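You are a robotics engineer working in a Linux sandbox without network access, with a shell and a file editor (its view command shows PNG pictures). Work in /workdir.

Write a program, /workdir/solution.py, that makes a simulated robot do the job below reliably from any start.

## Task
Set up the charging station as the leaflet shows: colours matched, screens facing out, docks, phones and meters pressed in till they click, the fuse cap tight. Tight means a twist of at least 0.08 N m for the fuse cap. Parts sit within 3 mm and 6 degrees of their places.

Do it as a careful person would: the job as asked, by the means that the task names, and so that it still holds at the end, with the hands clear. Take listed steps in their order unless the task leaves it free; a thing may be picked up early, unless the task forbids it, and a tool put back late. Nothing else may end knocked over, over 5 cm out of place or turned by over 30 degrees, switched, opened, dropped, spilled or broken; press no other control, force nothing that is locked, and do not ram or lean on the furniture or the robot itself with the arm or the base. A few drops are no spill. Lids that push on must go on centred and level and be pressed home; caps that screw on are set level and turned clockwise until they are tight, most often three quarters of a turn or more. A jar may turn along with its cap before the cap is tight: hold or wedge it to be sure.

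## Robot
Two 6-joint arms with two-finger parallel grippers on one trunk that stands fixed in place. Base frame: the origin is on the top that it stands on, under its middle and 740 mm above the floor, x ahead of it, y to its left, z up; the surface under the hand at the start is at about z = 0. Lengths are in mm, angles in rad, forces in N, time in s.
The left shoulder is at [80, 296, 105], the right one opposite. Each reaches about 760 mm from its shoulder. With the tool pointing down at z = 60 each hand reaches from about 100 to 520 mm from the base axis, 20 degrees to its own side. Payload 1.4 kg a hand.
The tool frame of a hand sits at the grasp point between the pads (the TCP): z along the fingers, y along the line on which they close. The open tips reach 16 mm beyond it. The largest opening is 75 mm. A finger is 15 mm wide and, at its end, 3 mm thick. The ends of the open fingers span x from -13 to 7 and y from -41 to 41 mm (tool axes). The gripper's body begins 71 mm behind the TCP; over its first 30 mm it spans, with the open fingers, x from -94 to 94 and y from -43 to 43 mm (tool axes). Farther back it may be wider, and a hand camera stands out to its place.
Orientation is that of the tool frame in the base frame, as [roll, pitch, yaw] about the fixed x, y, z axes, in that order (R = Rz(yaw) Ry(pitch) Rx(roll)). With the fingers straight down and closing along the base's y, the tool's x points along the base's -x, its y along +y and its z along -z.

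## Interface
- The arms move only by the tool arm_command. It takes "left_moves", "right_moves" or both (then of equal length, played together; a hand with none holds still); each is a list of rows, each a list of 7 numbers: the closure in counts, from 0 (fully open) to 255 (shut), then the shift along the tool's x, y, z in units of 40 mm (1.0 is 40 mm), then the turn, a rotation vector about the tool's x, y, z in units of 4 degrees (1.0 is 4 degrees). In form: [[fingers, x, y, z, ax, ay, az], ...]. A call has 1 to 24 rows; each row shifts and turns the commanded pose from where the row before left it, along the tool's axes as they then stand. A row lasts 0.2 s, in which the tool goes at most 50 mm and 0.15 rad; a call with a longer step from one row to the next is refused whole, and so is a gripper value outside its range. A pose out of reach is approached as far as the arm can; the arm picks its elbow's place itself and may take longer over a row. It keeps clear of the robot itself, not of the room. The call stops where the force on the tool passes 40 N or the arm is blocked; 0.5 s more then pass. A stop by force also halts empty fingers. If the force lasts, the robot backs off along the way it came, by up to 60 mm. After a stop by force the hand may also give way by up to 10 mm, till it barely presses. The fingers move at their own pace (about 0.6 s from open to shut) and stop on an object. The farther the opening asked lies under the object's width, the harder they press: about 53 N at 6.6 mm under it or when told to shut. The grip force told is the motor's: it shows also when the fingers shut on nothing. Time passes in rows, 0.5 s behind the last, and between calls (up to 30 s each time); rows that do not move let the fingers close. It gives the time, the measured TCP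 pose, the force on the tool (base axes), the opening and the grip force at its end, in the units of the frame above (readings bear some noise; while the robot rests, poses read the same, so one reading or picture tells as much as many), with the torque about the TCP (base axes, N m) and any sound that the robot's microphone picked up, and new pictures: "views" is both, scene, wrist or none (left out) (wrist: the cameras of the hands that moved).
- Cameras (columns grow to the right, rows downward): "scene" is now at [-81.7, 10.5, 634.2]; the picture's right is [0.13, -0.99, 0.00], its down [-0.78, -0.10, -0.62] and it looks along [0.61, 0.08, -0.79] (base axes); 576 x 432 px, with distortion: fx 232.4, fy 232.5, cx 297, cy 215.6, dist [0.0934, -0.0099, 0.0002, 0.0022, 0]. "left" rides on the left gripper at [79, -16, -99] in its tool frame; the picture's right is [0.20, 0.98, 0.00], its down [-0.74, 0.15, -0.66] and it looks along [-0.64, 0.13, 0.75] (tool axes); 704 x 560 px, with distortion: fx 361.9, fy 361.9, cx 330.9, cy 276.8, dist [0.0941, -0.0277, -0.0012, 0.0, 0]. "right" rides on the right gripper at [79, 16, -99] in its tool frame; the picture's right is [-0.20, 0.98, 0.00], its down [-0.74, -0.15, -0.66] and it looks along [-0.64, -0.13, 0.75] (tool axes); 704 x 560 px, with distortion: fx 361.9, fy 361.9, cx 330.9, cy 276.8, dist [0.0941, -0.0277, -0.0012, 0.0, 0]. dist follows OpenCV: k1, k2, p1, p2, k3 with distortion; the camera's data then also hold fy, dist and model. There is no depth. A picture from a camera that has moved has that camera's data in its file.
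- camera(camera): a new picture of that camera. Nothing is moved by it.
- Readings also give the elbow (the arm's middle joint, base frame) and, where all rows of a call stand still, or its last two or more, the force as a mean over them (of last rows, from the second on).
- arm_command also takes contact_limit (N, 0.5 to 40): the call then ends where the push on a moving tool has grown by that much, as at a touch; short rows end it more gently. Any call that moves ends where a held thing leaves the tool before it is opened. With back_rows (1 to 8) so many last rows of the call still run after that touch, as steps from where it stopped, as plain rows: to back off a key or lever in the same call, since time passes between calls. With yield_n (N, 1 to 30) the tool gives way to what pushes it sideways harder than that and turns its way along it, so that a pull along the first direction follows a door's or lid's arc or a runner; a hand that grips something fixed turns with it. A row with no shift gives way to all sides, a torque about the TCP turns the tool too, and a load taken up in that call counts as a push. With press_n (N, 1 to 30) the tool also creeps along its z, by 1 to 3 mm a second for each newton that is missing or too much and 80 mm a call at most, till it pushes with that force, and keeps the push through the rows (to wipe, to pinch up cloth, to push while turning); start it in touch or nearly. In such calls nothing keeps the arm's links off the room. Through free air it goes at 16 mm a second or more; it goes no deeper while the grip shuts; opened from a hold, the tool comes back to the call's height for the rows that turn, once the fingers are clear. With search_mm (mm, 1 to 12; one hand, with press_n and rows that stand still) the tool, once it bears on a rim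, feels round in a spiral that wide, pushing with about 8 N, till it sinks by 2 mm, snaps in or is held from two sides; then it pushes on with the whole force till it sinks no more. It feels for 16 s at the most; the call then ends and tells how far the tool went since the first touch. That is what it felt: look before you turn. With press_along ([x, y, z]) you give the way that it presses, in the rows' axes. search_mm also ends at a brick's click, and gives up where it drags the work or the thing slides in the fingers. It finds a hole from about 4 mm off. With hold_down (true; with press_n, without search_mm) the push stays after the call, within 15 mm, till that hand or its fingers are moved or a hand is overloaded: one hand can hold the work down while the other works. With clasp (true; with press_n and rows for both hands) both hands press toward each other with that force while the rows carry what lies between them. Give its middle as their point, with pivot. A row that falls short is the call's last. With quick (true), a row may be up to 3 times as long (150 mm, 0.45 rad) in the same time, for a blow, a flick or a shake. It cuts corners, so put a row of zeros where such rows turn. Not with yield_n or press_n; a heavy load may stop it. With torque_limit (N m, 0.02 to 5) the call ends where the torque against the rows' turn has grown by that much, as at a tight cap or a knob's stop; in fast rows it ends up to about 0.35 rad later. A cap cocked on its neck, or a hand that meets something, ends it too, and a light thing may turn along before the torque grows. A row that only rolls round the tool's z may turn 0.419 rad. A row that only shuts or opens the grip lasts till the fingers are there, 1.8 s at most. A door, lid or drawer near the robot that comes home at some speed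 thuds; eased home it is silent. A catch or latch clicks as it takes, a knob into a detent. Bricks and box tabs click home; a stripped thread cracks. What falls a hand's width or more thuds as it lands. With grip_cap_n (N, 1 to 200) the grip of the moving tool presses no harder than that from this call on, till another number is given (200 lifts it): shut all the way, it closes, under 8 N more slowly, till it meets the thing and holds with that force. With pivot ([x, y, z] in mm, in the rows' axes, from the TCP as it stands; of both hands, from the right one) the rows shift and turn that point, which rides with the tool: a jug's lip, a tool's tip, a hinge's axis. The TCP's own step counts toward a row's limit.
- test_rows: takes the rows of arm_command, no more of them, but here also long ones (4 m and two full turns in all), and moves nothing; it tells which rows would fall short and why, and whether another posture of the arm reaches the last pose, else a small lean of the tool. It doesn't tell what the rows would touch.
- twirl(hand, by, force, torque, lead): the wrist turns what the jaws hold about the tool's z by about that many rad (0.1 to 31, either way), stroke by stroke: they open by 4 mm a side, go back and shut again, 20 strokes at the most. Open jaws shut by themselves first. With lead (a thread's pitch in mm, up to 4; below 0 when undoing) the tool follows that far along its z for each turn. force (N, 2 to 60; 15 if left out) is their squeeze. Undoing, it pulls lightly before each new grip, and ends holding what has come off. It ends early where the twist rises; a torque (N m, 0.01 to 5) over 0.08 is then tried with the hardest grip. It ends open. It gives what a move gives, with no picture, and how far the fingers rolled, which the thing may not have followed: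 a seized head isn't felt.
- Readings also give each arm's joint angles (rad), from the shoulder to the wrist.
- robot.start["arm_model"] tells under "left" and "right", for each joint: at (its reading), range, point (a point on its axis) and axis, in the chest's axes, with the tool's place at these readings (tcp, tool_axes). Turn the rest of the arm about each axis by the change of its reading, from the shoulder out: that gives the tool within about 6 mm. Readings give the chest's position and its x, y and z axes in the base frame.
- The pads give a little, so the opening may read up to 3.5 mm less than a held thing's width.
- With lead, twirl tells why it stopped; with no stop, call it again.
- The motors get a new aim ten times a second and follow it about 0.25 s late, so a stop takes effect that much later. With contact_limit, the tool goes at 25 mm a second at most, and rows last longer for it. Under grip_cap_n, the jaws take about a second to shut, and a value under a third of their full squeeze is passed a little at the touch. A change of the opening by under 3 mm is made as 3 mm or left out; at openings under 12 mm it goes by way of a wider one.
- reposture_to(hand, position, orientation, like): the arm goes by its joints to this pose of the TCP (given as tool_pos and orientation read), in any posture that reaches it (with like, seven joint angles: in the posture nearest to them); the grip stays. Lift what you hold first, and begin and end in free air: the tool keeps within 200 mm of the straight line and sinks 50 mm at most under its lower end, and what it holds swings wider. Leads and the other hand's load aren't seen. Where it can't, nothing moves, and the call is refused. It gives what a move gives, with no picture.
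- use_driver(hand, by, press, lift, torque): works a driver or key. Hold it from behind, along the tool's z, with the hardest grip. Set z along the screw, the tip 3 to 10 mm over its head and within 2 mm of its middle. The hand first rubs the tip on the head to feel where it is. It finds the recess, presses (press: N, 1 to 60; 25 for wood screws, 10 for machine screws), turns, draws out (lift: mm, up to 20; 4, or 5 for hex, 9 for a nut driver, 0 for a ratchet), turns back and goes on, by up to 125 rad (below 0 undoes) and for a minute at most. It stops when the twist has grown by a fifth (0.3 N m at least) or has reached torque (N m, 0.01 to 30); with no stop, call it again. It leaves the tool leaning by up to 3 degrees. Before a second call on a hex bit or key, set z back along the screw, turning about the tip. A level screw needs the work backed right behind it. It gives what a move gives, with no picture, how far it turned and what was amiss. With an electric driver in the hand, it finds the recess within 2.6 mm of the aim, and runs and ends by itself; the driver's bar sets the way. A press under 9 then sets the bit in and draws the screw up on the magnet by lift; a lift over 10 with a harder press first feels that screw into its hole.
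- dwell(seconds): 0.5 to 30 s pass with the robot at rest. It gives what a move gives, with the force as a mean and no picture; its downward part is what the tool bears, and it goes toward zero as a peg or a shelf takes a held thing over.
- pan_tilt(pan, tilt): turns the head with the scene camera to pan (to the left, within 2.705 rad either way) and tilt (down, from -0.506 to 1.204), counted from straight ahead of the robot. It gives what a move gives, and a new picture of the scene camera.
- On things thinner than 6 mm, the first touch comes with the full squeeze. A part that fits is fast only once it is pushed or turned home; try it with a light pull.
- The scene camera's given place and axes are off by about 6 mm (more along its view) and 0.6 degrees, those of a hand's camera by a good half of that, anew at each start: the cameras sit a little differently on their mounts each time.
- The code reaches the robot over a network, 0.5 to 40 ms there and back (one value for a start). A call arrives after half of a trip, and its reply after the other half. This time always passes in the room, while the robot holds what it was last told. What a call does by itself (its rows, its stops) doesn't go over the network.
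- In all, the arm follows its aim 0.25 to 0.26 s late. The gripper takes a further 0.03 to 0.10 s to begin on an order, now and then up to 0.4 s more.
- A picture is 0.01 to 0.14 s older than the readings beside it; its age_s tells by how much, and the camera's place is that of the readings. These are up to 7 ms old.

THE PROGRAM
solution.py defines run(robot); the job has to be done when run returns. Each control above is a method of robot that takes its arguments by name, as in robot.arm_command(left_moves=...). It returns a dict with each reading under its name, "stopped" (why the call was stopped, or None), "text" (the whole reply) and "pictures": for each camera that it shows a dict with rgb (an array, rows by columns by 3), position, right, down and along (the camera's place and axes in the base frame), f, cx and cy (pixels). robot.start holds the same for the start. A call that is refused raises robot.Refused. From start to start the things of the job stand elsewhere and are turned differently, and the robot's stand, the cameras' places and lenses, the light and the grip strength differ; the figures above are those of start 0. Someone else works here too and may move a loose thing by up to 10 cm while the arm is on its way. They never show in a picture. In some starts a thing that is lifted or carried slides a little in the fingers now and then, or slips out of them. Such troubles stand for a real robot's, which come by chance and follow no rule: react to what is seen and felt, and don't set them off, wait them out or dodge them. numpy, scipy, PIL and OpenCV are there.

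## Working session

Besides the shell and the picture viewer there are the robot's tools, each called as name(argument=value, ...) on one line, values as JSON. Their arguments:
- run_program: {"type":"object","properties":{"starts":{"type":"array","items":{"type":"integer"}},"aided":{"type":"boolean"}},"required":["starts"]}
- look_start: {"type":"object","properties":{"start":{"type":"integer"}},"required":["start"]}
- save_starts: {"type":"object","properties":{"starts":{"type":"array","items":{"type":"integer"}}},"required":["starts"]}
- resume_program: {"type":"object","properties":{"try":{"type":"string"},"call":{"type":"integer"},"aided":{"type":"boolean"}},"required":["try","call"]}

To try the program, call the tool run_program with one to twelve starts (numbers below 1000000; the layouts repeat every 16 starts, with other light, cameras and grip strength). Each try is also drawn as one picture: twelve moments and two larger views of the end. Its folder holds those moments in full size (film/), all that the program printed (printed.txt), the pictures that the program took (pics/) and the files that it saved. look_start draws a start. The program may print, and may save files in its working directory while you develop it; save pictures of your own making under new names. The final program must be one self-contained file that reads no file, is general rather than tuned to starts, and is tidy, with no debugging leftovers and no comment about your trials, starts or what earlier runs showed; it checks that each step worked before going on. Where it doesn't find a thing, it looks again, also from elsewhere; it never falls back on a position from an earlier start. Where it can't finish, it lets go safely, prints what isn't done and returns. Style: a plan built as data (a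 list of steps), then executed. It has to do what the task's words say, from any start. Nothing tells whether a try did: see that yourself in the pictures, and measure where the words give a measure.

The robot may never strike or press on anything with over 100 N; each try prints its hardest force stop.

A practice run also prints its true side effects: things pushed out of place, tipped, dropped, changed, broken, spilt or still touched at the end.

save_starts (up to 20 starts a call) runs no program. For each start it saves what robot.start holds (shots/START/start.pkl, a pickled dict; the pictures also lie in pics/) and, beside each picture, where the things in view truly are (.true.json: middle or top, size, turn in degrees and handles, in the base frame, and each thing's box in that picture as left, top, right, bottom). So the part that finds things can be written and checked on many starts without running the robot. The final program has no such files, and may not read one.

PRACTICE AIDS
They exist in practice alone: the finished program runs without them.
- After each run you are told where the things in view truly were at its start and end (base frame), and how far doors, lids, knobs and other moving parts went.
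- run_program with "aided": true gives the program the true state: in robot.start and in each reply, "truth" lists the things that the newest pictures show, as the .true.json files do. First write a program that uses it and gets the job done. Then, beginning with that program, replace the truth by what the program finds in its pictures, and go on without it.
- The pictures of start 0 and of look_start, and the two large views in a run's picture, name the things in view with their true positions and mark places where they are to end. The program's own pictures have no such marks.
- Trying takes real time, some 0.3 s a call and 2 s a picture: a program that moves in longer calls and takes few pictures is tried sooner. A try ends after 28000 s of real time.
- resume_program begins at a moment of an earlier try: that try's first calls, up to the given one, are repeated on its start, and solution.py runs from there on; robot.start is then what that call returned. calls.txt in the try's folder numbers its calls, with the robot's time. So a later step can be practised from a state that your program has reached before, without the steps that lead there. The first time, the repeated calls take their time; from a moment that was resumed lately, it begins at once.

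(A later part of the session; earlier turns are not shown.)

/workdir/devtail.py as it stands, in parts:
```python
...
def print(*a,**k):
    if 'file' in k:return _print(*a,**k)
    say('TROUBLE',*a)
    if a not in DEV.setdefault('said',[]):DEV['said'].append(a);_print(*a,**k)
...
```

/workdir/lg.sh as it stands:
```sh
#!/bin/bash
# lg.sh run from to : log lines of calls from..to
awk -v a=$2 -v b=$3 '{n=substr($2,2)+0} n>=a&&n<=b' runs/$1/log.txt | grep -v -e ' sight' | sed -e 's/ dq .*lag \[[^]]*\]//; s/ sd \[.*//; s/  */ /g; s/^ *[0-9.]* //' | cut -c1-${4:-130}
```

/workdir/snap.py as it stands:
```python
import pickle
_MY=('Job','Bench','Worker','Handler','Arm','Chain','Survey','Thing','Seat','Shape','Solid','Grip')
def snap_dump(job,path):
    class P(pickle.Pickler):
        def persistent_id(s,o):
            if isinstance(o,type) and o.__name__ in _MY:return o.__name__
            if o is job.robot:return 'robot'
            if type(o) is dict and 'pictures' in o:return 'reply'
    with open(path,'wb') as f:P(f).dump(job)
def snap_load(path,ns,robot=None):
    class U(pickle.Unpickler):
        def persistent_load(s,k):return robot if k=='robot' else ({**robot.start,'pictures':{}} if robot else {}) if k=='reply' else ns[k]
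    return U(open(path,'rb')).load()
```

```bash
cd /workdir && cat src/65_bench.py src/70_worker.py
```

```text
# ---------------------------------------------------------------- keeping track of the bench

SLOT_PLAY = {"phone": spread((0.8, 0.8, 0.3), (0.7, 2, 1)), "rest": spread((0.8, 0.8, 0.3), (0.7, 2.5, 1)),
             "meter": spread((1.2, 1.2, 0.5), (5, 5, 4)), "fuse": spread((0.6, 0.6, 0.3), (3, 3, 0.1))}
SNUG = spread((0.25, 0.25, 0.6), (0.4, 0.8, 0.5))
GRIP_PLAY, GRIP_SLIDE = spread((1.2, 0.7, 1.2), (1.2, 2, 1.5)), spread((4, 1, 4), (2, 8, 3))
GRIP_CREEP = spread((0.3, 0.15, 0.3), (0.2, 0.5, 0.25))
BENCH_TOP = 1.2


def level_doubt(mm, yaw):
    """The doubt of something that stands level on the bench."""
    return spread((mm, mm, 1.0), (0.7, 0.7, yaw))


class Bench:
    """The things of the job and their seats, found and followed in pictures."""

    def __init__(self, robot):
        self.robot, self.arms = robot, [Arm(robot, side) for side in ("left", "right")]
        self.station, self.leaflet = Thing("station", "station", STATION), Thing("leaflet", "leaflet", LEAFLET)
        self.racks = {kind: Thing(kind + " rack", "rack", rack_shape(kind)) for kind in RACKS}
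        self.fuse, self.cap = Thing("fuse", "fuse", FUSE), Thing("fuse cap", "cap", CAP)
        self.rests = [Thing("back rest", "rest", REST) for _ in BAYS]
        self.meters = [Thing("meter", "meter", METER) for _ in BAYS]
        self.docks = {bay: Thing(bay + " dock", "dock", dock_shape(bay)) for bay in BAYS}
        self.phones = {bay: Thing(bay + " phone", "phone", phone_shape(bay)) for bay in BAYS}
        stock = {"phone": self.phones.values(), "rest": self.rests, "meter": [*self.meters, self.fuse]}
        self.things = [self.station, self.leaflet, *self.racks.values(), self.cap, *self.docks.values(),
                       *itertools.chain(*stock.values())]
        self.slots = {}
        for kind, parts in stock.items():
            (_, _, top), feet = RACKS[kind]
            for part, foot in zip(parts, feet):
                part.seat = Seat(self.racks[kind], pose(foot), top - foot[2], SLOT_PLAY[part.kind])
                self.slots.setdefault(part.kind, []).append(part.seat)
        self.seats = {
            "fuse": Seat(self.station, pose((*HOLDER, -4)), 13.5, spread(0.3, (1.5, 1.5, 0.1)), home=True, drop=8.4),
            "cap": Seat(self.station, pose((*HOLDER, 6.5)), 13.5, spread((0.3, 0.3, 2), (1, 1, 0.1)), home=True, mouth=3.5)}
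        for bay, y in BAYS.items():
            for kind, depth in (("rest", 20), ("dock", 8.5), ("meter", 10)):
                self.seats[kind, bay] = Seat(self.station, pose((HOLES[kind][0], y, -depth)), depth, SNUG,
                                             home=True, clicks=kind != "rest")
            self.seats["phone", bay] = Seat(self.docks[bay], pose((10, 0, 20.1)), 6.4, SNUG, home=True, clicks=True)
        self.survey, self.unsure, self.missing = Survey(self.arms, self.things), {self.racks["phone"]}, set()

    def other(self, arm):
        return self.arms[arm is self.arms[0]]

    def room(self, arm, other_parked=True):
        other = self.other(arm)
        return Room(arm, other.chain.forward(other.parked if other_parked else other.angles)[0][0], self.things, self.survey)

    def parts_in(self, base):
        return [part for part in self.things if part.seat and part.seat.base is base]

    def occupant(self, seat):
        return next((part for part in self.things if seat.same(part.seat)), None)

    def put(self, thing, T, cov):
        """Notes that a thing stands on the bench at T, with all that is in it."""
        self.survey.put(thing, T, cov)
        for part in self.parts_in(thing):
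            self.seat(part, part.seat)
        if thing.kind in HANDLING:
            thing.seat = Seat(None, T)

    def seat(self, part, seat):
        part.seat = seat
        self.survey.put(part, shifted(seat.T, -seat.drop * Z), seat.play, seat.base)

    def others(self, thing):
        return [(other.shape, other.T, min(1.5 + self.survey.sway(other, thing) / 2, 6)) for other in self.things
                if other is not thing and other.T is not None]

    def see(self, view, thing):
        """Looks for a thing where it is believed to be, and learns from it if it is there."""
        if thing.T is None:
            return False
        doubt = self.survey.doubt(view, thing)
        fit = Fit(view, thing.shape, thing.T, 2 * doubt + 4 * thing.roughness, self.others(thing))
        if np.trace(doubt[:3, :3]) > 30 and fit.support > 0.5:
            fit = Fit(view, thing.shape, fit.T, 0.2 * doubt + 4 * thing.roughness, self.others(thing))
        return self.accept(view, thing, fit)

    def accept(self, view, thing, fit):
        count, support = {"station": (45, 0.8), "rack": (18, 0.8), "leaflet": (60, 0.5)}.get(thing.kind, (20, 0.65))
        good = fit.count >= count and fit.support >= support
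        if good:
            self.survey.learn(view, thing, fit)
        return good

    def head_view(self, pan=0.12, tilt=1.0):
        return self.survey.view(self.robot.pan_tilt(pan=pan, tilt=tilt)["pictures"]["scene"])

    def hand_view(self, arm):
        """A view from the hand, from its last move if that took one, set right by the station if it shows."""
        if arm.side not in (arm.reply.get("pictures") or {}):
            arm.reply = {**arm.reply, "pictures": self.robot.camera(camera=arm.side)["pictures"]}
        view = self.survey.view(arm.reply["pictures"][arm.side], arm)
        view.holds_part = arm.held is not None and self.see_held(view)
        view.shows_station = self.see(view, self.station)
        return view

    def see_held(self, view):
        """Measures how the part sits in the hand. What was known of that is kept, unless the part has plainly slid."""
        arm = view.arm
        tool, back = view.T @ inv(arm.mount), carry_over(inv(pose(PINCH)) @ arm.in_hand)
        snug, loose, creep = (back @ play @ back.T for play in (GRIP_PLAY, GRIP_SLIDE, GRIP_CREEP))
        arm.hold_doubt = snug if arm.hold_doubt is None else arm.hold_doubt + creep
        held, view.blinds = view.blinds[1:], view.blinds[:1]
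        others = [(thing.shape, thing.T, 1.0) for thing in self.things if thing.T is not None]
        fit = Fit(view, arm.held.shape, tool @ arm.in_hand, snug, others)
        if fit.support < 0.8:
            wide = Fit(view, arm.held.shape, tool @ arm.in_hand, loose, others)
            fit = wide if wide.support > max(fit.support + 0.08, 0.7) else fit
        if fit.count < 15 or fit.support < 0.64:
            view.blinds += held
            return False
        soften = np.linalg.inv(np.eye(6) + fit.info @ arm.held.roughness)
        pull = soften @ (fit.info + fit.prior) @ gap(fit.guess, fit.T)
        steady, slid = (np.linalg.inv(soften @ fit.info + prior) for prior in (np.linalg.inv(arm.hold_doubt), fit.prior))
        arm.hold_doubt = slid if pull @ (slid - steady) @ pull > 14 else steady
        arm.in_hand = arm.in_hand @ step(arm.hold_doubt @ pull)
        self.survey.locate(view)
        return True

    def mount_camera(self, arm):
        """Finds where the camera sits on the hand, from the fingers in its picture."""
        view = View(arm.reply["pictures"][arm.side], arm.gains)
        view.T, view.blinds = arm.nominal_mount, [(PALM, np.eye(4), 0)]
        A = carry_over(inv(view.T))
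        fit = Fit(view, finger_shape(round(arm.opening)), np.eye(4), A @ spread((2, 2, 4), 0.3) @ A.T)
        if fit.support > arm.mount_support:
            arm.mount, arm.mount_support = inv(fit.T) @ arm.nominal_mount, fit.support

    def spot_station(self, view):
        """Finds the station in a view that may be far off, first by its coloured labels."""
        around = None if self.station.T is None else self.station.T[:3, 3]
        for T in spot_sketch(view, station_sketch(), STATION_TOP, (-8, 0, 8), around)[:2]:
            if around is None:
                self.survey.put(self.station, T, spread((40, 40, 0.3), (0.1, 0.1, 5)))
            doubt = self.survey.doubt(view, self.station) * 0.5
            for shape, share in ((LABELS, 1), (STATION, 0.3), (STATION, 0.05)):
                fit = Fit(view, shape, T, doubt * share, self.others(self.station))
                T = fit.T
            if self.accept(view, self.station, fit):
                return True
        if around is None:
            self.station.T = None
        return False

    def spot_rack(self, view, rack):
        """Finds a rack afresh. A match from the head that its edges do not confirm is kept for a closer look."""
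        kind, saved = rack.name.split()[0], self.survey.save()
        feet = [part.seat.offset[:3, 3] for part in self.parts_in(rack) if part.kind == kind]
        matches = spot_sketch(view, rack_sketch(kind, feet), MAT, range(-40, 41, 10), None if rack.T is None else rack.T[:3, 3])
        for T in matches:
            self.put(rack, T, level_doubt(12, 4))
            if self.see(view, rack):
                return True
        self.survey.restore(saved)
        if matches and not view.arm:
            self.put(rack, matches[0], level_doubt(12, 4))
        return False

    def blobs(self, view, part):
        """Places on the bench where the view shows something that may be the part, the likeliest first."""
        known = [(apply(thing.T, solid.points), 4 if thing.kind == "station" else 9) for thing in self.things
                 if thing.T is not None and thing is not part and thing.kind not in ("leaflet", "dock")
                 for solid in thing.shape.solids]
        known.append((apply(self.leaflet.T, [(x, y, z) for x, z in ((14, 23), (160, 258)) for y in (-213, 213)]), 0))
        look, size = ("dark", 23) if part.kind == "cap" else (part.name.split()[0], 38)
        return [(score, spot) for score, spot in spot_blobs(view, look, size, 14, known)
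                if -600 < spot[1] - self.station.T[1, 3] < 500]

    def identify(self, view, part, spot):
        """Fits a loose part to a blob, trying every way round. Says whether one way is clearly the right one."""
        self.put(part, flat_pose(*spot[:2], BENCH_TOP), level_doubt(7, 0.1 if part.kind in ROUND else 14))
        doubt, others = self.survey.doubt(view, part), self.others(part)
        fits = [Fit(view, part.shape, part.T @ pose(R=rot(Z, yaw)), doubt, others)
                for yaw in np.radians(range(0, 360, 360 if part.kind in ROUND else 30))]
        best = max(fits, key=lambda fit: fit.support)
        rival = max([fit.support for fit in fits if abs(gap(best.T, fit.T)[5]) > 0.5], default=0)
        if best.support < max(0.75, rival + 0.05) or best.seen < 0.4:
            return False
        self.put(part, flat_pose(*best.T[:2, 3], BENCH_TOP, yaw_of(best.T)), level_doubt(7, 0.1 if part.kind in ROUND else 5))
        return self.accept(view, part, best)

    def sort_phones(self, view):
        """Tells by their colours which phone stands in which slot of the rack."""
        seats = [phone.seat for phone in self.phones.values()]
        rim = [(x, y, z) for x, z in ((0, 124), (-5, 122)) for y in range(-20, 21, 4)]
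        pixels = [view.project(apply(seat.T, rim))[None] for seat in seats]
        shares = np.array([[view.sample(uv, colour_maps(view)[bay]).mean() for uv in pixels] for bay in BAYS])
        order = max(itertools.permutations(range(len(BAYS))), key=lambda slots: shares[range(len(BAYS)), slots].sum())
        for phone, slot in zip(self.phones.values(), order):
            self.seat(phone, seats[slot])
        return shares[range(len(BAYS)), order].min() > 0.25

# ---------------------------------------------------------------- moving about and looking

class Worker(Bench):
    """Moves the arms about the bench and finds what is not where it was believed to be."""

    def travel(self, arm, goal, opening=None, look=False):
        """Takes a hand through free air to joint angles, with the other one out of the way."""
        other = self.other(arm)
        if travel(other.angles, other.parked) > 60:
            self.park(other)
        self.move(arm, goal, opening, look)

    def move(self, arm, goal, opening=None, look=False):
        room, load = self.room(arm, other_parked=False), (arm.held, arm.in_hand) if arm.held else None
        if room.clearance(arm.angles, arm.opening, load)[0] < FREE - 5:
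            way = room.way_out(arm.tool, arm.opening, load, least=-30) or [shifted(arm.tool, 30 * Z)]
            arm.follow(arm.line(way[-1]), 0.3)
        arm.settle()
        path = room.path(arm.angles, goal, max(arm.opening, opening or 0), load)
        if path is None:
            raise Trouble("there is no free way for the hand")
        if arm.follow(path, 0.7 if load else 1.0, opening=opening, look=look):
            raise Trouble("the arm was stopped on its way")

    def park(self, arm):
        self.move(arm, arm.parked)

    def viewpoints(self, point, distance, arms=None):
        """Places (arm, joint angles) from which a hand sees a point, the best first and each unlike those before."""
        places = []
        for arm in arms or self.arms:
            reach = point - arm.chain.points[0]
            bearing = np.degrees(np.arctan2(reach[1], reach[0]))
            ways = np.array(list(itertools.product(range(-75, 76, 15), range(0, 61, 12), (1, 1.3, 1.7))))
            T = np.array([pose(point, tool_axes(bearing + turn, tilt)) @ pose(-far * distance * Z) for turn, tilt, far in ways])
            q, margin = arm.solve(T)
            fine = margin > 0.08
            fine[fine] = self.room(arm).clearance(q[fine], WIDEST) > 28
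            for angles, tool, (_, tilt, far) in zip(q[fine], T[fine], ways[fine]):
                eye, spots = (tool @ arm.mount)[:3, 3], point + 12 * np.r_[np.eye(3), -np.eye(3)[:2]]
                hidden = sum(solid.hides(apply(inv(thing.T), eye), apply(inv(thing.T), spots)) for thing in self.things
                             if thing.T is not None and norm(apply(thing.T, thing.middle) - point) > 20
                             for solid in thing.shape.solids if thing.T[2, 3] + solid.points[:, 2].max() > point[2] + 5)
                cost = (2 * far + ((tilt - 20) / 30) ** 2 + 4 * np.mean(hidden > 0) + norm(reach) / 150
                        + abs(np.arctan2(tool[1, 0], -tool[0, 0])) * 0.6 + travel(arm.angles, angles) / 1500)
                places.append((cost, arm, angles, eye))
        places.sort(key=lambda place: place[0])
        while places:
            _, arm, angles, eye = places[0]
            yield arm, angles
            places = [place for place in places if norm(place[3] - eye) > 90]

    def views_of(self, point, distance, count, arms=None):
        """Up to count views of a point from different sides."""
        for arm, angles in itertools.islice(self.viewpoints(point, distance, arms), count):
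            try:
                self.travel(arm, angles, WIDEST, look=True)
            except Trouble:
                continue
            self.mount_camera(arm)
            yield self.hand_view(arm)

    def head_views(self):
        """Views of the whole bench, with the arms out of the way in one manner after another."""
        for swing, pan, tilt in ((0, 0.12, 1.0), (-0.45, 0.3, 1.1), (0.5, -0.1, 0.9)):
            for arm in self.arms:
                goal = arm.parked + swing * np.eye(6)[0] * (1 if arm.side == "left" else -0.4)
                if travel(arm.angles, goal) > 60:
                    self.move(arm, goal) if self.station.T is not None else arm.follow(goal, look=True)
            yield self.head_view(pan, tilt)

    def survey_bench(self):
        """Lifts the hands out of the way and finds the station, the racks and the loose parts."""
        for arm in self.arms:
            arm.follow(np.r_[arm.line(pose(arm.tool[:3, 3] + (-10, 0, 75), tool_axes(0, 25))), [arm.parked]], look=True)
            self.mount_camera(arm)
        for view in self.head_views():
            if self.station.T is None:
                if not self.spot_station(view):
                    continue
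                self.survey.put(self.leaflet, self.station.T @ pose((145, -15, -36)), spread((4, 45, 1), (0.3, 1, 1)), self.station)
                self.see(view, self.leaflet)
            self.see(view, self.station)
            for rack in self.racks.values():
                if rack.T is None:
                    self.spot_rack(view, rack)
            if self.racks["phone"].T is not None:
                self.sort_phones(view)
            for part in (*self.docks.values(), self.cap):
                for _, spot in self.blobs(view, part)[:1] if part.T is None else []:
                    self.put(part, flat_pose(*spot[:2], BENCH_TOP), level_doubt(8, 0.1))
                    self.unsure.add(part)
            if all(thing.T is not None for thing in self.things):
                break
        if self.station.T is None:
            raise Trouble("the station was not found")

    def calibrate(self, arm):
        """Lets a hand look at the station until its errors are known."""
        good = 0
        for view in self.views_of(apply(self.station.T, (0, 40 if arm.side == "left" else -70, 0)), 170, 5, [arm]):
            good += view.shows_station or self.spot_station(view)
            self.glance(view)
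            if good == 2:
                return
        raise Trouble(f"the {arm.side} hand did not find the station")

    def glance(self, view):
        """Learns from the racks and loose parts that happen to show."""
        for thing in self.things[2:]:
            if thing.T is not None and thing not in self.unsure and not (thing.seat and thing.seat.base) and view.shows(thing):
                self.see(view, thing)

    def find(self, part):
        """Looks at a part from near by, and searches for it if it is not there."""
        for attempt in range(4):
            if attempt or part.T is None:
                self.search(part, attempt)
            if part.T is not None:
                for view in self.views_of(apply(part.T, part.middle), 95, 2):
                    if self.recognise(view, part):
                        return
        raise Missing(part)

    def recognise(self, view, part):
        """Whether a view shows a part, where it is believed to be or not far from there."""
        base = part.seat.base
        if base and base.kind == "rack":
            return self.see_in_rack(view, part) or self.spot_rack(view, base) and self.see_in_rack(view, part)
        if part not in self.unsure and self.see(view, part):
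            return True
        saved = self.survey.save()
        if base:
            self.survey.put(part, part.T, spread(3, 3), base)
            found = self.see(view, part)
        else:
            near = [spot for _, spot in self.blobs(view, part) if norm(spot - part.T[:3, 3]) < 140]
            found = any(self.identify(view, part, spot) for spot in near[:2])
        if found:
            self.unsure.discard(part)
        else:
            self.survey.restore(saved)
        return found

    def see_in_rack(self, view, part):
        rack = part.seat.base
        if self.see(view, rack) and rack in self.unsure and self.sort_phones(view):
            self.unsure.discard(rack)
        for other in self.parts_in(rack):
            if other is not part:
                self.see(view, other)
        return self.see(view, part)

    def search(self, part, attempt):
        """Looks over the whole bench for a part, or for the rack that it is in."""
        view = next(itertools.islice(self.head_views(), max(attempt - 1, 0), None))
        self.see(view, self.station)
        if part.seat and part.seat.base:
            if part.seat.base.kind == "rack":
                self.spot_rack(view, part.seat.base)
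        elif part.kind in ("dock", "cap"):
            for _, spot in self.blobs(view, part)[:1]:
                self.put(part, flat_pose(*spot[:2], BENCH_TOP), level_doubt(8, 0.1))
                self.unsure.add(part)
```

```bash
cd /workdir && cat src/75_job.py; cat devtail.py
```

```text
# ---------------------------------------------------------------- handling the parts

NUDGES = [(0, 0), (0, 0), (1.5, 0), (-1.5, 0), (0, 1.2), (0, -1.2), (3, 0), (-3, 0)]


def pushes(down):
    return np.outer(down, (0, 0, -1, 0))


def wiggle(down, aside, twist):
    """Pushes that bear down while they circle sideways and twist to and fro."""
    a = np.arange(10) * np.pi / 4
    circle = np.c_[aside * np.cos(a), aside * np.sin(a), -down + 0 * a, twist * np.sin(1.5 * a)]
    return np.r_[pushes([down / 2, down]), circle, pushes([down / 2])]


class Handler(Worker):
    """Picks parts up and sets them into seats."""

    def goals(self, part, seat):
        """The seat in each of the ways that the part may be turned in it."""
        turns = range(0, 360, 15) if part.kind in ROUND else (0, 180) if part.kind == "rest" else (0,)
        return [seat.turned(np.radians(turn)) for turn in turns]

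    def stages(self, part, hops):
        """Seats where a part can be set down for a change of grip."""
        if part.kind in self.slots:
            seats = self.slots[part.kind] + [self.seats[part.kind, bay].loosely() for bay in BAYS if part.kind in HOLES]
            return [turned for seat in seats if not self.occupant(seat) for turned in self.goals(part, seat)]
        room, yaws = self.room(self.arms[0]), (-40, 0, 40, 90, -90, 135, -135, 180)[:3 if hops < 3 else None]
        grid = np.mgrid[-260:-70:30, -330:340:35].reshape(2, -1).T + self.station.T[:2, 3]
        T = np.array([flat_pose(*spot, BENCH_TOP) for spot in grid])
        space = room.distance(T, np.array([[0, 0, 40, 0.0]]), [part], 200, floor=False)
        T = T[(space > 48) & (abs(grid[:, 0] - self.station.T[0, 3] + 186) > 22)]
        return [Seat(None, spot @ pose(R=rot(Z, yaw))) for spot in T for yaw in np.radians(yaws)]

    def route(self, parts, seat, fewest=1):
        """Which of the parts is best brought into the seat, and by which legs (grip, seat)."""
        rooms = {arm: self.room(arm) for arm in self.arms}
        routers, best = [Router(part, rooms) for part in parts], (np.inf, [], None)
        for hops in range(fewest, 4):
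            for router in routers if best[0] > REGRIP * hops else []:
                stages = self.stages(router.part, hops) if hops > 1 else ()
                best = min(best, (*router.route(self.goals(router.part, seat), stages, hops), router.part), key=lambda way: way[0])
        if not best[1]:
            raise Trouble(f"no grip was found for the {parts[0].name}")
        return best[2], best[1]

    def close_on(self, part, grip):
        """Takes the open hand to a part and shuts it."""
        arm = grip.arm
        way = self.room(arm).way_out(part.T @ grip.T, grip.opening, least=-1)
        if way is None:
            raise Trouble(f"the way to the {part.name} is blocked")
        self.travel(arm, arm.solve(way[-1])[0][0], grip.opening, look=True)
        planned = part.T
        if not self.recognise(self.hand_view(arm), part):
            self.find(part)
            raise Trouble(f"the {part.name} was not where it had been")
        if norm(gap(planned, part.T) * np.repeat([1, 60], 3)) > 14:
            raise Trouble(f"the {part.name} has moved")
        arm.follow(arm.line(shifted(part.T @ grip.T, 5 * Z)), 0.3, look=True)
        self.see(self.hand_view(arm), part)
        arm.reach(part.T @ grip.T)
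        arm.set_fingers(0)
        if abs(arm.opening + 1 - grip.width) > 3:
            arm.set_fingers(grip.opening)
            raise Trouble(f"the fingers missed the {part.name}")

    def pick(self, part, grip):
        arm, seat = grip.arm, part.seat
        self.close_on(part, grip)
        in_hand = inv(arm.tool) @ part.T
        arm.held, arm.width, part.T, part.seat = part, arm.opening, None, None
        arm.in_hand, arm.hold_doubt, arm.clicked = squared(in_hand, apply(grip.T, PINCH), part.kind in ROUND), None, False
        arm.follow(arm.line(shifted(arm.tool, (seat.depth + 10) * Z)), 0.15, look=True)
        self.hand_view(arm)

    def holding(self, arm, seat, height):
        """The tool's pose that holds the part at a height above its place in a seat."""
        return shifted(seat.T, height * Z) @ inv(arm.in_hand)

    def look_at(self, arm, seat):
        """How the held part lies from its place in a seat."""
        view = self.hand_view(arm)
        if seat.base and seat.base is not self.station:
            self.see(view, seat.base)
        return gap(seat.T, arm.tool @ arm.in_hand)

    def place(self, arm, seat):
        part = arm.held
        way = self.room(arm).way_out(self.holding(arm, seat, 0), arm.opening, (part, arm.in_hand), seat.depth + 10, least=-1)
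        if way is None:
            raise Trouble(f"the way to the seat of the {part.name} is blocked")
        self.travel(arm, arm.solve(way[-1])[0][0], look=True)
        self.look_at(arm, seat)
        if seat.depth:
            self.enter(arm, seat)
            self.push_home(arm, seat)
        else:
            arm.reach(self.holding(arm, seat, 6))
            arm.lower(seat.T[:3, 3], 4)
        self.release(arm, seat.loosely() if seat.clicks and not arm.clicked else seat)

    def enter(self, arm, seat):
        """Brings the part's foot into the mouth of its seat, feeling round for it if need be."""
        inside = max(seat.mouth - 2.8, 1.8)
        for nudge in NUDGES:
            arm.settle()
            arm.follow(arm.line(self.holding(arm, seat, seat.depth + 15)), 0.2)
            for _ in range(3):
                arm.follow(arm.line(self.holding(arm, seat, seat.depth + 7)), 0.1, look=True)
                miss = self.look_at(arm, seat)
                if norm(miss[:2]) < 4 and norm(miss[3:]) < 0.03 and miss[2] > seat.depth + 2:
                    break
            rim = apply(seat.T, seat.mouth * Z) + (*nudge, 0)
            arm.steer(rim)
            arm.lower(rim, 5, look=True)
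            for feel in (wiggle(4, 3, 0.12), wiggle(8, 2.5, 0.3), None):
                miss = self.look_at(arm, seat)
                if norm(miss[:2]) < 2.5 and miss[2] < inside:
                    return
                if feel is None or norm(miss[:2]) > 3.5 or miss[2] > seat.mouth - 0.8 and feel[1, 2] < -4:
                    break
                arm.press(arm.angles, feel, look=True)
        raise Trouble(f"the {arm.held.name} did not go into its seat")

    def push_home(self, arm, seat):
        """Pushes the part down as far as it goes: harder and harder until it clicks, if it is to click."""
        arm.follow(arm.line(self.holding(arm, seat, 0)), 0.1)
        home = arm.solve(self.holding(arm, seat, 0))[0][0]
        if seat.drop:
            return
        for force in range(6, 39, 4) if seat.clicks else (4, 8, 12) if seat.home else (3, 5):
            arm.press(home, pushes([force - 2, force]))
            if arm.clicked or (not seat.clicks and gap(seat.T, arm.tool @ arm.in_hand)[2] < 0.5):
                break
        arm.press(home, pushes(np.linspace(force, 2, 2 + force // 5)[1:]), look=True)
        self.look_at(arm, seat)

    def release(self, arm, seat):
        """Lets go of the part, draws the hand back and sees whether the part stands as it should."""
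        arm.settle()
        part, arm.held = arm.held, None
        opening = min(arm.opening + 12, WIDEST)
        arm.set_fingers(opening)
        self.seat(part, seat)
        way = self.room(arm).way_out(arm.tool, opening, least=-30) or [shifted(arm.tool, 30 * Z)]
        arm.follow(arm.line(way[-1]), 0.25, look=True)
        if not self.see(self.hand_view(arm), part) and part.kind != "cap":
            any(self.recognise(view, part) for view in self.views_of(apply(part.T, part.middle), 95, 2))
        if seat.home and not self.sits(part):
            part.seat = seat.loosely()

    def sits(self, part):
        """Whether a part lies well within what is allowed round its seat."""
        miss = gap(shifted(part.seat.T, -part.seat.drop * Z), part.T)
        return part.kind == "cap" or norm(miss[:3]) < 2.2 and norm(miss[3:]) < 0.08

    def set_down(self, arm, seats):
        """Sets the held part into the first of the seats that takes it."""
        for seat in seats:
            try:
                return self.place(arm, seat)
            except Trouble as trouble:
                if arm.held is None or arm.has_lost() or seat is seats[-1]:
                    raise
                print(f"{trouble}; trying again")

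    def advance(self, parts, seat, fewest=1):
        """Carries one of the parts one leg of its way into a seat, and tells which."""
        for part in parts:
            if part.T is None or part in self.unsure or self.survey.sway(part, self.station) > 3.5:
                self.find(part)
        part, legs = self.route(parts, seat, fewest)
        (grip, goal), origin = legs[0], part.seat
        self.pick(part, grip)
        self.set_down(grip.arm, [goal, origin])
        return part

    def install(self, parts, seat):
        """Brings one of the parts into its home, by way of other places if need be."""
        if seat.base in self.docks.values() and not at_home(seat.base):
            raise Trouble(f"the {seat.base.name} is not in its place")
        name, parts = parts[0].name, [part for part in parts if not at_home(part) and part not in self.missing]
        for _ in range(5 * bool(parts)):
            parts = [self.advance(parts, seat)]
            if at_home(parts[0]):
                return
        raise Trouble(f"no {name} got into its seat")


def at_home(part):
    return part.seat is not None and part.seat.home


def squared(in_hand, point, round_part):
    """A part's pose in the hand once the shut fingers have centred it and turned it flat against them."""
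    R = in_hand[:3, :3]
    across = unit(Y - R[:, 2] * R[1, 2]) if round_part else max([*R.T, *-R.T], key=lambda axis: axis[1])
    R = Rotation.from_rotvec(np.cross(across, Y)).as_matrix() @ R
    return pose(apply(in_hand, point) * (1, 0, 1) - R @ point, R)

# ---- dev only
import pickle,os,sys,time,traceback
np.set_printoptions(precision=2,suppress=True,linewidth=200)
_src=open('/workdir/dev.py').read();exec(_src[_src.index('def show'):_src.index('from mont')])
DEV=dict(clock=0,n=0,job=None,log=None,pic=0,last=None,img=True)
def say(*a):
    print('%6.1f #%d'%(DEV['clock'],DEV['n']),*a,file=DEV['log'],flush=True)
class Tap:
    def __init__(s,r):
        s.r=r;s.start=r.start;s.Refused=r.Refused;s.f=open('tape.pkl','wb') if not isinstance(r,Replay) else None
        if s.f:pickle.dump(r.start,s.f)
    def __getattr__(s,name):
        def call(**k):
            rep=getattr(s.r,name)(**k);DEV['n']+=1;DEV['clock']=rep.get('clock',DEV['clock']);DEV['last']=rep
            if s.f:
                r2=dict(rep);r2['pictures']={c:{**p,'rgb':cv2.imencode('.png',np.asarray(p['rgb']),[16,1])[1]} for c,p in (rep.get('pictures') or {}).items()};pickle.dump((name,k,r2),s.f);s.f.flush()
            extra=[l for l in rep.get('text','').splitlines() if not l.startswith(('left','right','clock','chest','head','stops so far'))]
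            if (extra or rep.get('stopped')) and name!='camera':say('   TEXT',name,rep.get('stopped'),extra)
            return rep
        return call
class Replay:
    class Refused(Exception):pass
    def __init__(s,d):s.f=open(d+'/tape.pkl','rb');s.start=pickle.load(s.f)
    def __getattr__(s,name):
        def call(**k):
            n,k0,rep=pickle.load(s.f);assert n==name,(n,name)
            for p in rep['pictures'].values():p['rgb']=cv2.imdecode(p['rgb'],1)
            return rep
        return call
exec(open('/workdir/snap.py').read())
def snapshot(j):
    if DEV['img']:os.makedirs('snap',exist_ok=True);snap_dump(j,'snap/%d.pkl'%DEV['n'])
def resume(d,n,live):
    j=snap_load('/workdir/runs/%s/snap/%d.pkl'%(d,n),globals(),live);say('RESUMED')
    for a in j.arms:a.read(a.reply)
    return j
_print=print
def print(*a,**k):
    if 'file' in k:return _print(*a,**k)
    say('TROUBLE',*a)
    if a not in DEV.setdefault('said',[]):DEV['said'].append(a);_print(*a,**k)
def before(cls,name,fn):
    old=getattr(cls,name)
    def new(self,*a,**k):fn(self,*a,**k);return old(self,*a,**k)
    setattr(cls,name,new)
before(Job,'attempt',lambda j,what,*a:(say('STEP',what),snapshot(j)))
before(Job,'recover',lambda j:snapshot(j))
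before(Handler,'route',lambda j,*a:snapshot(j))
before(Handler,'place',lambda j,*a:snapshot(j))
def _lost(j,part,place):
    say('LOST',part.name,place[:3,3]);_print('LOST',part.name,place[:3,3].round(),'#%d'%DEV['n'])
    j.robot.dwell(seconds=1);j.robot.camera(camera='scene')
before(Job,'lost',_lost)
def wrap_method(cls,name,after):
    old=getattr(cls,name)
    def new(self,*a,**k):
        r=old(self,*a,**k);after(self,r,*a,**k);return r
    setattr(cls,name,new)
FITS=[]
def _acc(b,r,v,t,f):
    FITS.append((v,f))
    if f.count>=6:say('   fit',t.name,'ok' if r else 'NO',f.count,'%.2f'%f.support,gap(f.guess,f.T)*np.repeat([1,57.3],3))
wrap_method(Bench,'accept',_acc)
_F=Fit.__init__
def _fi(s,*a,**k):_F(s,*a,**k);DEV['fits']=DEV.get('fits',[])[-1:]+[s]
Fit.__init__=_fi
def _held(b,r,v):
    f=DEV['fits'][-1] if DEV['fits'][-1].shape is not DEV['fits'][-2].shape or DEV['fits'][-1].view is not DEV['fits'][-2].view or DEV['fits'][-1].support>max(.7,DEV['fits'][-2].support+.08) else DEV['fits'][-2];FITS.append((v,f));say('   held',r,f.count,'%.2f'%f.support,gap(f.guess,f.T)*np.repeat([1,57.3],3))
wrap_method(Bench,'see_held',_held)
def flush_pics():
    if FITS and DEV['img']:
        v=FITS[0][0];os.makedirs('dbg',exist_ok=True);cv2.imwrite('dbg/%04d.jpg'%v.n,show(v,[f for _,f in FITS],flip=v.arm is not None),[1,92])
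    FITS.clear()
_V=Survey.view
def _view(s,p,arm=None):
    flush_pics();v=_V(s,p,arm);v.n=DEV['n'];return v
Survey.view=_view
wrap_method(Handler,'look_at',lambda j,r,a,s:say('  miss',r*np.repeat([1,57.3],3),'depth',s.depth,'F',a.force))
def _rt(j,r,ps,s,*a):p=r[0];say('ROUTE',p.name,p.T[:3,3],'%.0f'%np.degrees(yaw_of(p.T)),[(g.arm.side,'t%.0f z%.0f w%.0f'%(np.degrees(np.arccos(-g.T[2,2])),apply(g.T,PINCH)[2],g.width),s.T[:2,3]) for g,s in r[1]])
wrap_method(Handler,'route',_rt)
def _fol(a,r,path,pace=1,**k):
    want=np.reshape(path,(-1,6))[-1];T=a.chain.forward(want)[0][0];pt=a.in_hand[:3,3] if a.held else PINCH
    say('    move',a.side[0],pace,'err',apply(a.tool,pt)-apply(T,pt),'dq',((a.angles-want)*1000).round(),'lag',((a.aim-a.q)*1000).round(),r or '')
wrap_method(Arm,'follow',_fol)
wrap_method(Arm,'press',lambda a,r,g,f,**k:say('    wiggle' if len(f)>11 else '    press',-f[:,2].min(),apply(a.tool,a.foot)-apply(a.chain.forward(g)[0][0],a.foot),'F',a.force,r or ''))
wrap_method(Arm,'sight',lambda a,r,p:say('      sight',(r*1000)[[1,3,4]].round(),apply(a.tool,a.foot)-p))
wrap_method(Arm,'lower',lambda a,r,p,b,**k:say('    lower',apply(a.tool,a.foot)-p,'F',a.force))
wrap_method(Arm,'set_fingers',lambda a,r,o,**k:say('    fingers',o,a.opening,a.reply[a.side+'_grip_force']))
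wrap_method(Job,'stroke',lambda j,r,a,*x:say('STROKE',r,a.reply[a.side+'_moment']))
_run=run
def run(robot):
    DEV['log']=open('log.txt','w');t0=time.process_time();robot=Tap(robot)
    try:
        if os.path.exists('/workdir/exp.py'):
            open('exp.py','w').write(open('/workdir/exp.py').read());exec(open('/workdir/exp.py').read(),globals());experiment(robot,int(os.getcwd().split('start')[-1]))
        else:_run(robot)
    except Exception:
        say(traceback.format_exc());print(traceback.format_exc()[-400:])
    flush_pics();print('clock %.0f calls %d cpu %.0f'%(DEV['clock'],DEV['n'],time.process_time()-t0))
```

```bash
cd /workdir && ./lg.sh 020_start37 0 60 170 | head -110
```

```text
#1 move l 1 err [-0.7 0.79 1.93] 
#2 move r 1 err [1.06 1.05 0.19] 
#3 fit station ok 316 0.84 [-0.15 -0.02 0.18 -0. 0.01 -0.01]
#3 fit leaflet ok 131 1.00 [ 0.14 0.02 -0.05 -0. -0.07 -0.01]
#3 fit station ok 316 0.84 [-0.27 0.05 0.47 -0.1 0.44 -0.1 ]
#3 fit phone rack ok 26 1.00 [-0.02 0.03 -0.15 -0. 0.12 0.01]
#3 fit rest rack ok 24 1.00 [ 0.01 -0.01 -0.04 -0.02 0.03 0.02]
#3 fit meter rack ok 40 1.00 [ 0.07 -0.02 -0.1 0.01 0.04 -0.02]
#3 STEP aiming the left hand
#5 move l 1.0 err [-1.02 -0.98 -0.11] 
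#5 fit station ok 827 0.99 [ 0. 0. -0. -0. -0. -0.]
#7 move l 1.0 err [0.27 0.42 0.95] 
#7 fit station ok 986 0.99 [-0.98 0.33 -0.99 0.1 0.25 0.05]
#7 fit rest rack ok 49 1.00 [ 3.46 0.61 -0.84 1.58 -0.56 0.98]
#7 STEP aiming the right hand
#9 move l 1.0 err [-0.01 1.45 1.91] 
#11 move r 1.0 err [-0.58 0.41 -0.13] 
#11 fit station ok 876 1.00 [ 0. -0. -0. 0. -0. 0.]
#11 fit rest rack ok 50 1.00 [ 0.39 0.43 -0.03 -0.1 -0. 0.07]
#13 move r 1.0 err [ 0.13 0.76 -0.89] 
#13 fit station ok 950 1.00 [ 0.7 0.11 0.55 0.12 -0.41 -0.04]
#13 STEP the fuse
#13 ROUTE fuse [ 248.04 -282.45 7.46] -22 [('right', 't20 z30 w6', array([ 443.29, -136.13]))]
#15 move r 1.0 err [ 0.66 -0.49 0.65] 
#15 fit station ok 54 1.00 [-0.06 -0.12 0.04 -0.03 -0.03 -0.03]
#15 fit meter rack ok 135 1.00 [ 1.45 0.8 -1.6 -0.23 0.18 0. ]
#15 fit meter ok 56 0.68 [-0.31 0.6 0.71 -5.53 0.75 -0.78]
#15 fit meter ok 109 0.76 [-0.11 1.49 1.01 -0.87 -0.04 -0.43]
#15 fit meter ok 147 0.76 [-0.35 0.53 1.29 -0.38 -0.04 -0.44]
#15 fit meter ok 184 0.84 [-0.34 0. 1.19 -0.24 -0.19 -0.02]
#15 fit fuse ok 48 0.98 [ 0.19 0.1 1.4 1.87 -1.78 -0.08]
#16 move r 0.3 err [0.02 0.02 1.06] 
#16 fit fuse ok 53 0.79 [-0.58 -0.21 -0.4 -3.15 2.49 -0.09]
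#17 move r 0.2 err [ 0.48 -0.55 0.08] 
#18 fingers 0 5.4 55.6
#19 move r 0.15 err [-0.06 0.03 -0.82] 
#19 held True 39 1.00 [ 0.78 0.78 0.26 1.6 -1.18 -0.13]
#21 move r 0.7 err [-1.22 0.33 0.92] 
#21 held True 39 0.95 [ 0.24 0.11 0.05 -0.13 -0.34 0.09]
#21 fit station ok 772 0.94 [-0.96 -0.55 -0.67 0.24 -0.25 0.13]
#21 miss [-0.87 0.71 31.55 -0.28 -0.05 -0.32] depth 13.5 F [-2.6 -1.2 -1.5]
#23 move r 0.2 err [-0.22 0.2 -0.73] 
#24 move r 0.1 err [0.07 0.12 0.06] 
#24 held True 39 0.82 [-0.65 -0.85 0.65 -1.84 1.31 0. ]
#24 fit station ok 701 0.92 [-0.35 -0.27 -0.94 -0.03 -0.03 -0.07]
#24 miss [-0.19 0.09 21.21 -0.79 0.52 0.16] depth 13.5 F [ 0.4 -0.3 0.6]
#27 lower [ 0.33 0.46 -4.76] F [-3.2 -1.1 -1. ]
#27 held True 16 0.88 [ 0.06 0.11 -0.12 0.16 -0.04 0.09]
#27 fit station ok 655 0.91 [-0.71 -0.16 -1.78 -0.13 0.14 -0.03]
#27 miss [ 0.65 0.89 9.68 -1.47 1.56 0.27] depth 13.5 F [-3.2 -1.1 -1. ]
#28 move r 0.1 err [ 0.84 1.15 -0.31] 
#30 fingers 17.4 17.3 0.1
#31 move r 0.25 err [ 0.42 0.22 -1.28] 
#31 fit station ok 700 0.91 [-0.5 0.34 0.97 -0.01 -0.18 0.18]
#31 fit fuse ok 37 0.84 [-0.99 -0.82 -0.81 4.7 -3.71 0.39]
#31 STEP the fuse cap
#33 move r 1.0 err [-1.6 -0.31 -0.87] 
#33 fit station ok 150 0.99 [ 0.42 -0.25 -0.64 -0.16 0.08 -0.14]
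#33 fit fuse cap ok 60 0.98 [ 1.95 -2.35 0.63 -0.02 -0.08 -0.02]
#33 ROUTE fuse cap [ 429.76 -219.68 1.62] -0 [('right', 't16 z17 w22', array([ 437.31, -137.01]))]
#35 move r 1.0 err [0.02 0.43 0.1 ] 
#35 fit station ok 143 0.97 [ 0.18 0.36 -0.14 -0.1 -0.1 0.08]
#35 fit fuse cap ok 68 0.93 [-0.99 -0.53 0.06 -0.25 -0.32 0.25]
#36 move r 0.3 err [1.17 4.74 9. ] 
#36 fit station ok 137 0.93 [ 0.79 -0.33 0.7 0.32 -0.01 -0.14]
#36 fit fuse cap ok 78 0.87 [-0.41 -0.06 0.05 -0.21 -0.22 1.26]
#37 move r 0.2 err [ 4.14 5.94 12.53] 
#38 move r 0.2 err [ 4.41 5.93 12.39] 
#39 fingers 0 0.0 39.5
#40 fingers 33 32.9 0.0
#40 TROUBLE the fuse cap: the fingers missed the fuse cap
#40 ROUTE fuse cap [ 429.07 -220.09 1.8 ] -0 [('right', 't16 z17 w22', array([ 437.4 , -137.23]))]
#41 move r 0.3 err [-0.29 0.22 0.73] 
#43 move r 1.0 err [0.74 1.59 0.19] 
#43 fit station ok 154 0.97 [-0.21 0.53 0.34 -0.05 -0.03 0.07]
#43 fit fuse cap ok 66 0.86 [ 4.86 -0.03 0.16 -0.05 0.9 -0.1 ]
#44 move r 0.3 err [-4.73 4.45 10.03] 
#44 fit station ok 129 0.96 [ 0.41 -0.43 0.26 0.23 0. -0.18]
#44 fit fuse cap ok 66 0.74 [ 3.66 0.22 0.22 -0.36 -0.68 0.5 ]
#45 move r 0.2 err [-4.99 4.99 14.94] 
#46 move r 0.2 err [ 0.24 6.31 14.01] 
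#47 fingers 0 0.0 43.0
#48 fingers 33 32.7 0.1
#48 TROUBLE the fuse cap: the fingers missed the fuse cap
#48 ROUTE fuse cap [ 430.82 -220.07 1.79] -0 [('right', 't16 z17 w22', array([ 437.13, -137.21]))]
#49 move r 0.3 err [-0.16 0.05 -0.76] 
#51 move r 1.0 err [-0.6 -0.24 0.07] 
#51 fit station ok 137 0.96 [-0.37 0.26 0.27 0.06 0.12 -0.18]
#51 fit fuse cap NO 69 0.29 [ 1.66 -0.5 0.9 0.97 2. 0.21]
#51 fit fuse cap ok 62 0.84 [ 0.59 -7.77 0.11 0.07 -0.41 -0.07]
#52 move r 0.3 err [-4.05 5.37 10.2 ] 
#52 fit station ok 126 0.94 [ 0.99 -0.23 0.63 0.38 0.06 -0.22]
#52 fit fuse cap ok 77 0.81 [ 0.28 0.48 0.49 -0.71 0.08 -0.87]
#53 move r 0.2 err [-2.28 6. 14.66] 
#54 move r 0.2 err [-2.7 6.38 14.15] 
#55 fingers 0 0.0 42.4
#56 fingers 33 32.9 0.0
#56 TROUBLE the fuse cap: the fingers missed the fuse cap
#56 ROUTE fuse cap [ 437.43 -222.18 1.56] -0 [('right', 't20 z17 w22', array([ 436.99, -137.15]))]
#57 move r 0.3 err [-1.52 0.34 -0.83] 
#59 move r 1.0 err [-0.26 0.14 0.02] 
#59 fit station ok 136 0.93 [-0.11 0.01 0.3 0.05 0.09 -0.05]
#59 fit fuse cap NO 70 0.24 [ 0.1 -0.48 0.8 0.59 0.65 -0.43]
```

```bash
cd /workdir && cat mont.py; ls runs/020_start37 runs/020_start37/film; python -c "
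import cv2,numpy as np
d='runs/020_start37/dbg/'
ims=[cv2.imread(d+'%04d.jpg'%n) for n in (33,35,36,59)]
ims=[cv2.resize(i,(704,560)) for i in ims]
cv2.imwrite('v/a.png',np.vstack([np.hstack(ims[:2]),np.hstack(ims[2:])]))"
```

```text
import sys,cv2,numpy as np
def mont(files,cols,out,scale=1.0):
    ims=[cv2.imread(f) if isinstance(f,str) else f for f in files]
    ims=[cv2.resize(i,None,fx=scale,fy=scale,interpolation=cv2.INTER_AREA if scale<1 else cv2.INTER_CUBIC) for i in ims]
    h=max(i.shape[0] for i in ims);w=max(i.shape[1] for i in ims)
    rows=(len(ims)+cols-1)//cols
    M=np.zeros((rows*h,cols*w,3),np.uint8)
    for k,i in enumerate(ims):
        M[k//cols*h:k//cols*h+i.shape[0],k%cols*w:k%cols*w+i.shape[1]]=i
    cv2.imwrite(out,M)
if __name__=='__main__':
    mont(sys.argv[4:],int(sys.argv[2]),sys.argv[1],float(sys.argv[3]))
runs/020_start37:
calls.txt
dbg
film
film.png
log.txt
pics
printed.txt
snap
solution.py
tape.pkl

runs/020_start37/film:
00_0s.png
01_35s.png
02_71s.png
03_106s.png
04_140s.png
05_193s.png
06_304s.png
07_419s.png
08_545s.png
09_638s.png
10_749s.png
11_873s.png
```

View /workdir/v/a.png

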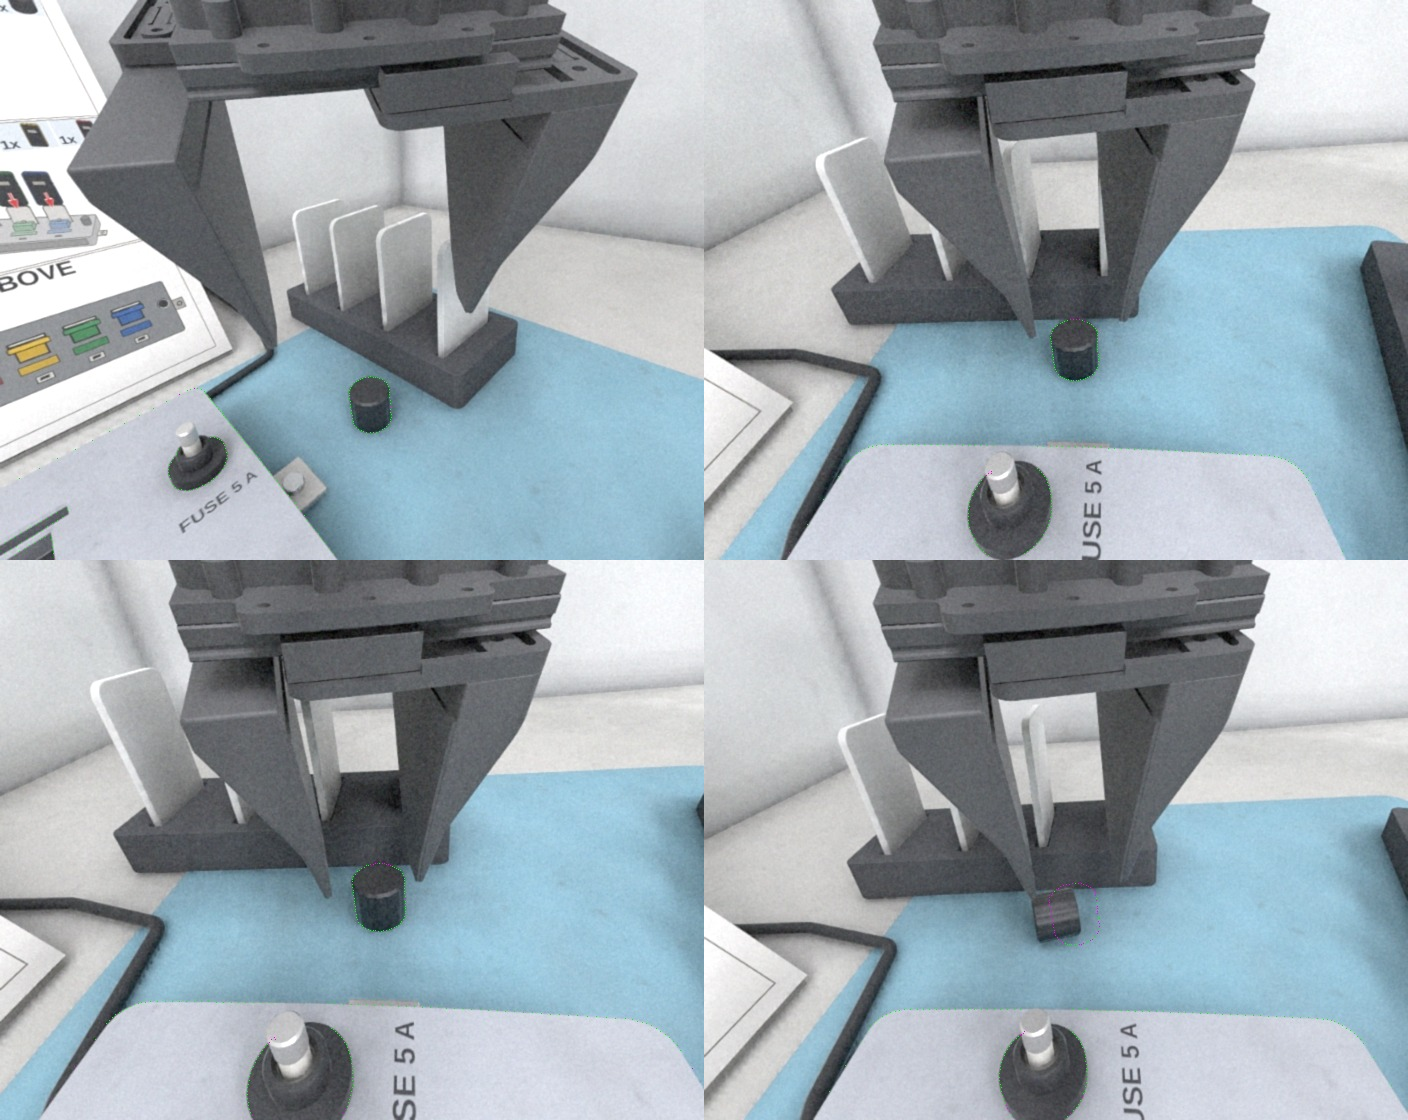

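```bash
cd /workdir && cat snap.py | head -40; cat rt1.py | head -30; ls runs/020_start37/snap | sort -n | head -12 | tr '\n' ' '; ls runs/020_start37/pics | head -30 | tr '\n' ' '; grep -n "^3[5-9] \|^4[0-7] " runs/020_start37/calls.txt | cut -c1-150
```

```text
import pickle
_MY=('Job','Bench','Worker','Handler','Arm','Chain','Survey','Thing','Seat','Shape','Solid','Grip')
def snap_dump(job,path):
    class P(pickle.Pickler):
        def persistent_id(s,o):
            if isinstance(o,type) and o.__name__ in _MY:return o.__name__
            if o is job.robot:return 'robot'
            if type(o) is dict and 'pictures' in o:return 'reply'
    with open(path,'wb') as f:P(f).dump(job)
def snap_load(path,ns,robot=None):
    class U(pickle.Unpickler):
        def persistent_load(s,k):return robot if k=='robot' else ({**robot.start,'pictures':{}} if robot else {}) if k=='reply' else ns[k]
    return U(open(path,'rb')).load()
from dev import *
from snap import *
def desc(T,g):
    W=T@g.T;return '%s h%d t%d z%d w%d'%(g.arm.side[0],np.degrees(np.arctan2(-W[1,0],-W[0,0])),np.degrees(np.arccos(-W[2,2])),apply(g.T,PINCH)[2],g.width)
def why(j,part,seat,T=None):
    rooms={a:j.room(a) for a in j.arms};r=Router(part,rooms)
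    for name,T,s in (('from',part.T,part.seat),('to',seat.T,seat)):
        c=r.reach_costs(T,s);cr=r.crowding(T,s,np.isfinite(c));ok=np.flatnonzero(np.isfinite(c+cr))
        print(name,'reach',np.isfinite(c).sum(),'free',[desc(T,r.grips[g])+('' if r.open_to(T,s,r.grips[g]) else ' X') for g in ok][:24])
if __name__=='__main__':
  for f,sel in (('019_start5/snap/427',lambda j:(j.docks['red'],j.seats['dock','red'])),('019_start1/snap/329',lambda j:(j.docks['blue'],j.seats['dock','blue'])),('019_start1/snap/342',lambda j:(j.docks['blue'],j.seats['dock','blue'])),('019_start6/snap/162',lambda j:([p for p in j.rests if p.seat.base is j.station][0],j.seats['rest','red']))):
    j=snap_load('runs/'+f+'.pkl',globals());p,s=sel(j);print(f,p.T[:3,3],'%.0f'%np.degrees(yaw_of(p.T)),'station',j.station.T[:3,3],'tray',j.racks['meter'].T[:3,3],'sway %.1f'%j.survey.sway(j.racks['meter'],j.station));why(j,p,s)
3.pkl 7.pkl 13.pkl 19.pkl 31.pkl 33.pkl 40.pkl 48.pkl 56.pkl 103.pkl 109.pkl 131.pkl 000_left.json 000_left.png 000_right.json 000_right.png 000_scene.json 000_scene.png 001_left.json 001_left.png 002_right.json 002_right.png 004_scene.json 004_scene.png 007_left.json 007_left.png 009_left.json 009_left.png 014_right.json 014_right.png 017_right.json 017_right.png 020_right.json 020_right.png 021_right.json 021_right.png 025_right.json 025_right.png 027_right.json 027_right.png 031_right.json 031_right.png 35:35 69.4 s arm_command
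36:36 71.0 s arm_command
37:37 72.6 s arm_command
38:38 73.9 s arm_command
39:39 74.8 s arm_command
40:40 75.7 s arm_command
41:41 78.5 s arm_command
42:42 79.2 s reposture_to
43:43 80.3 s arm_command
44:44 82.0 s arm_command
45:45 83.5 s arm_command
46:46 84.8 s arm_command
47:47 85.8 s arm_command
```

```bash
cd /workdir && python -c "
import cv2,numpy as np
d='runs/020_start37/film/'
ims=[cv2.imread(d+n) for n in ('02_71s.png','03_106s.png')]
print(ims[0].shape)
cv2.imwrite('v/a.png',np.hstack(ims))"
```

```text
(400, 640, 3)
```

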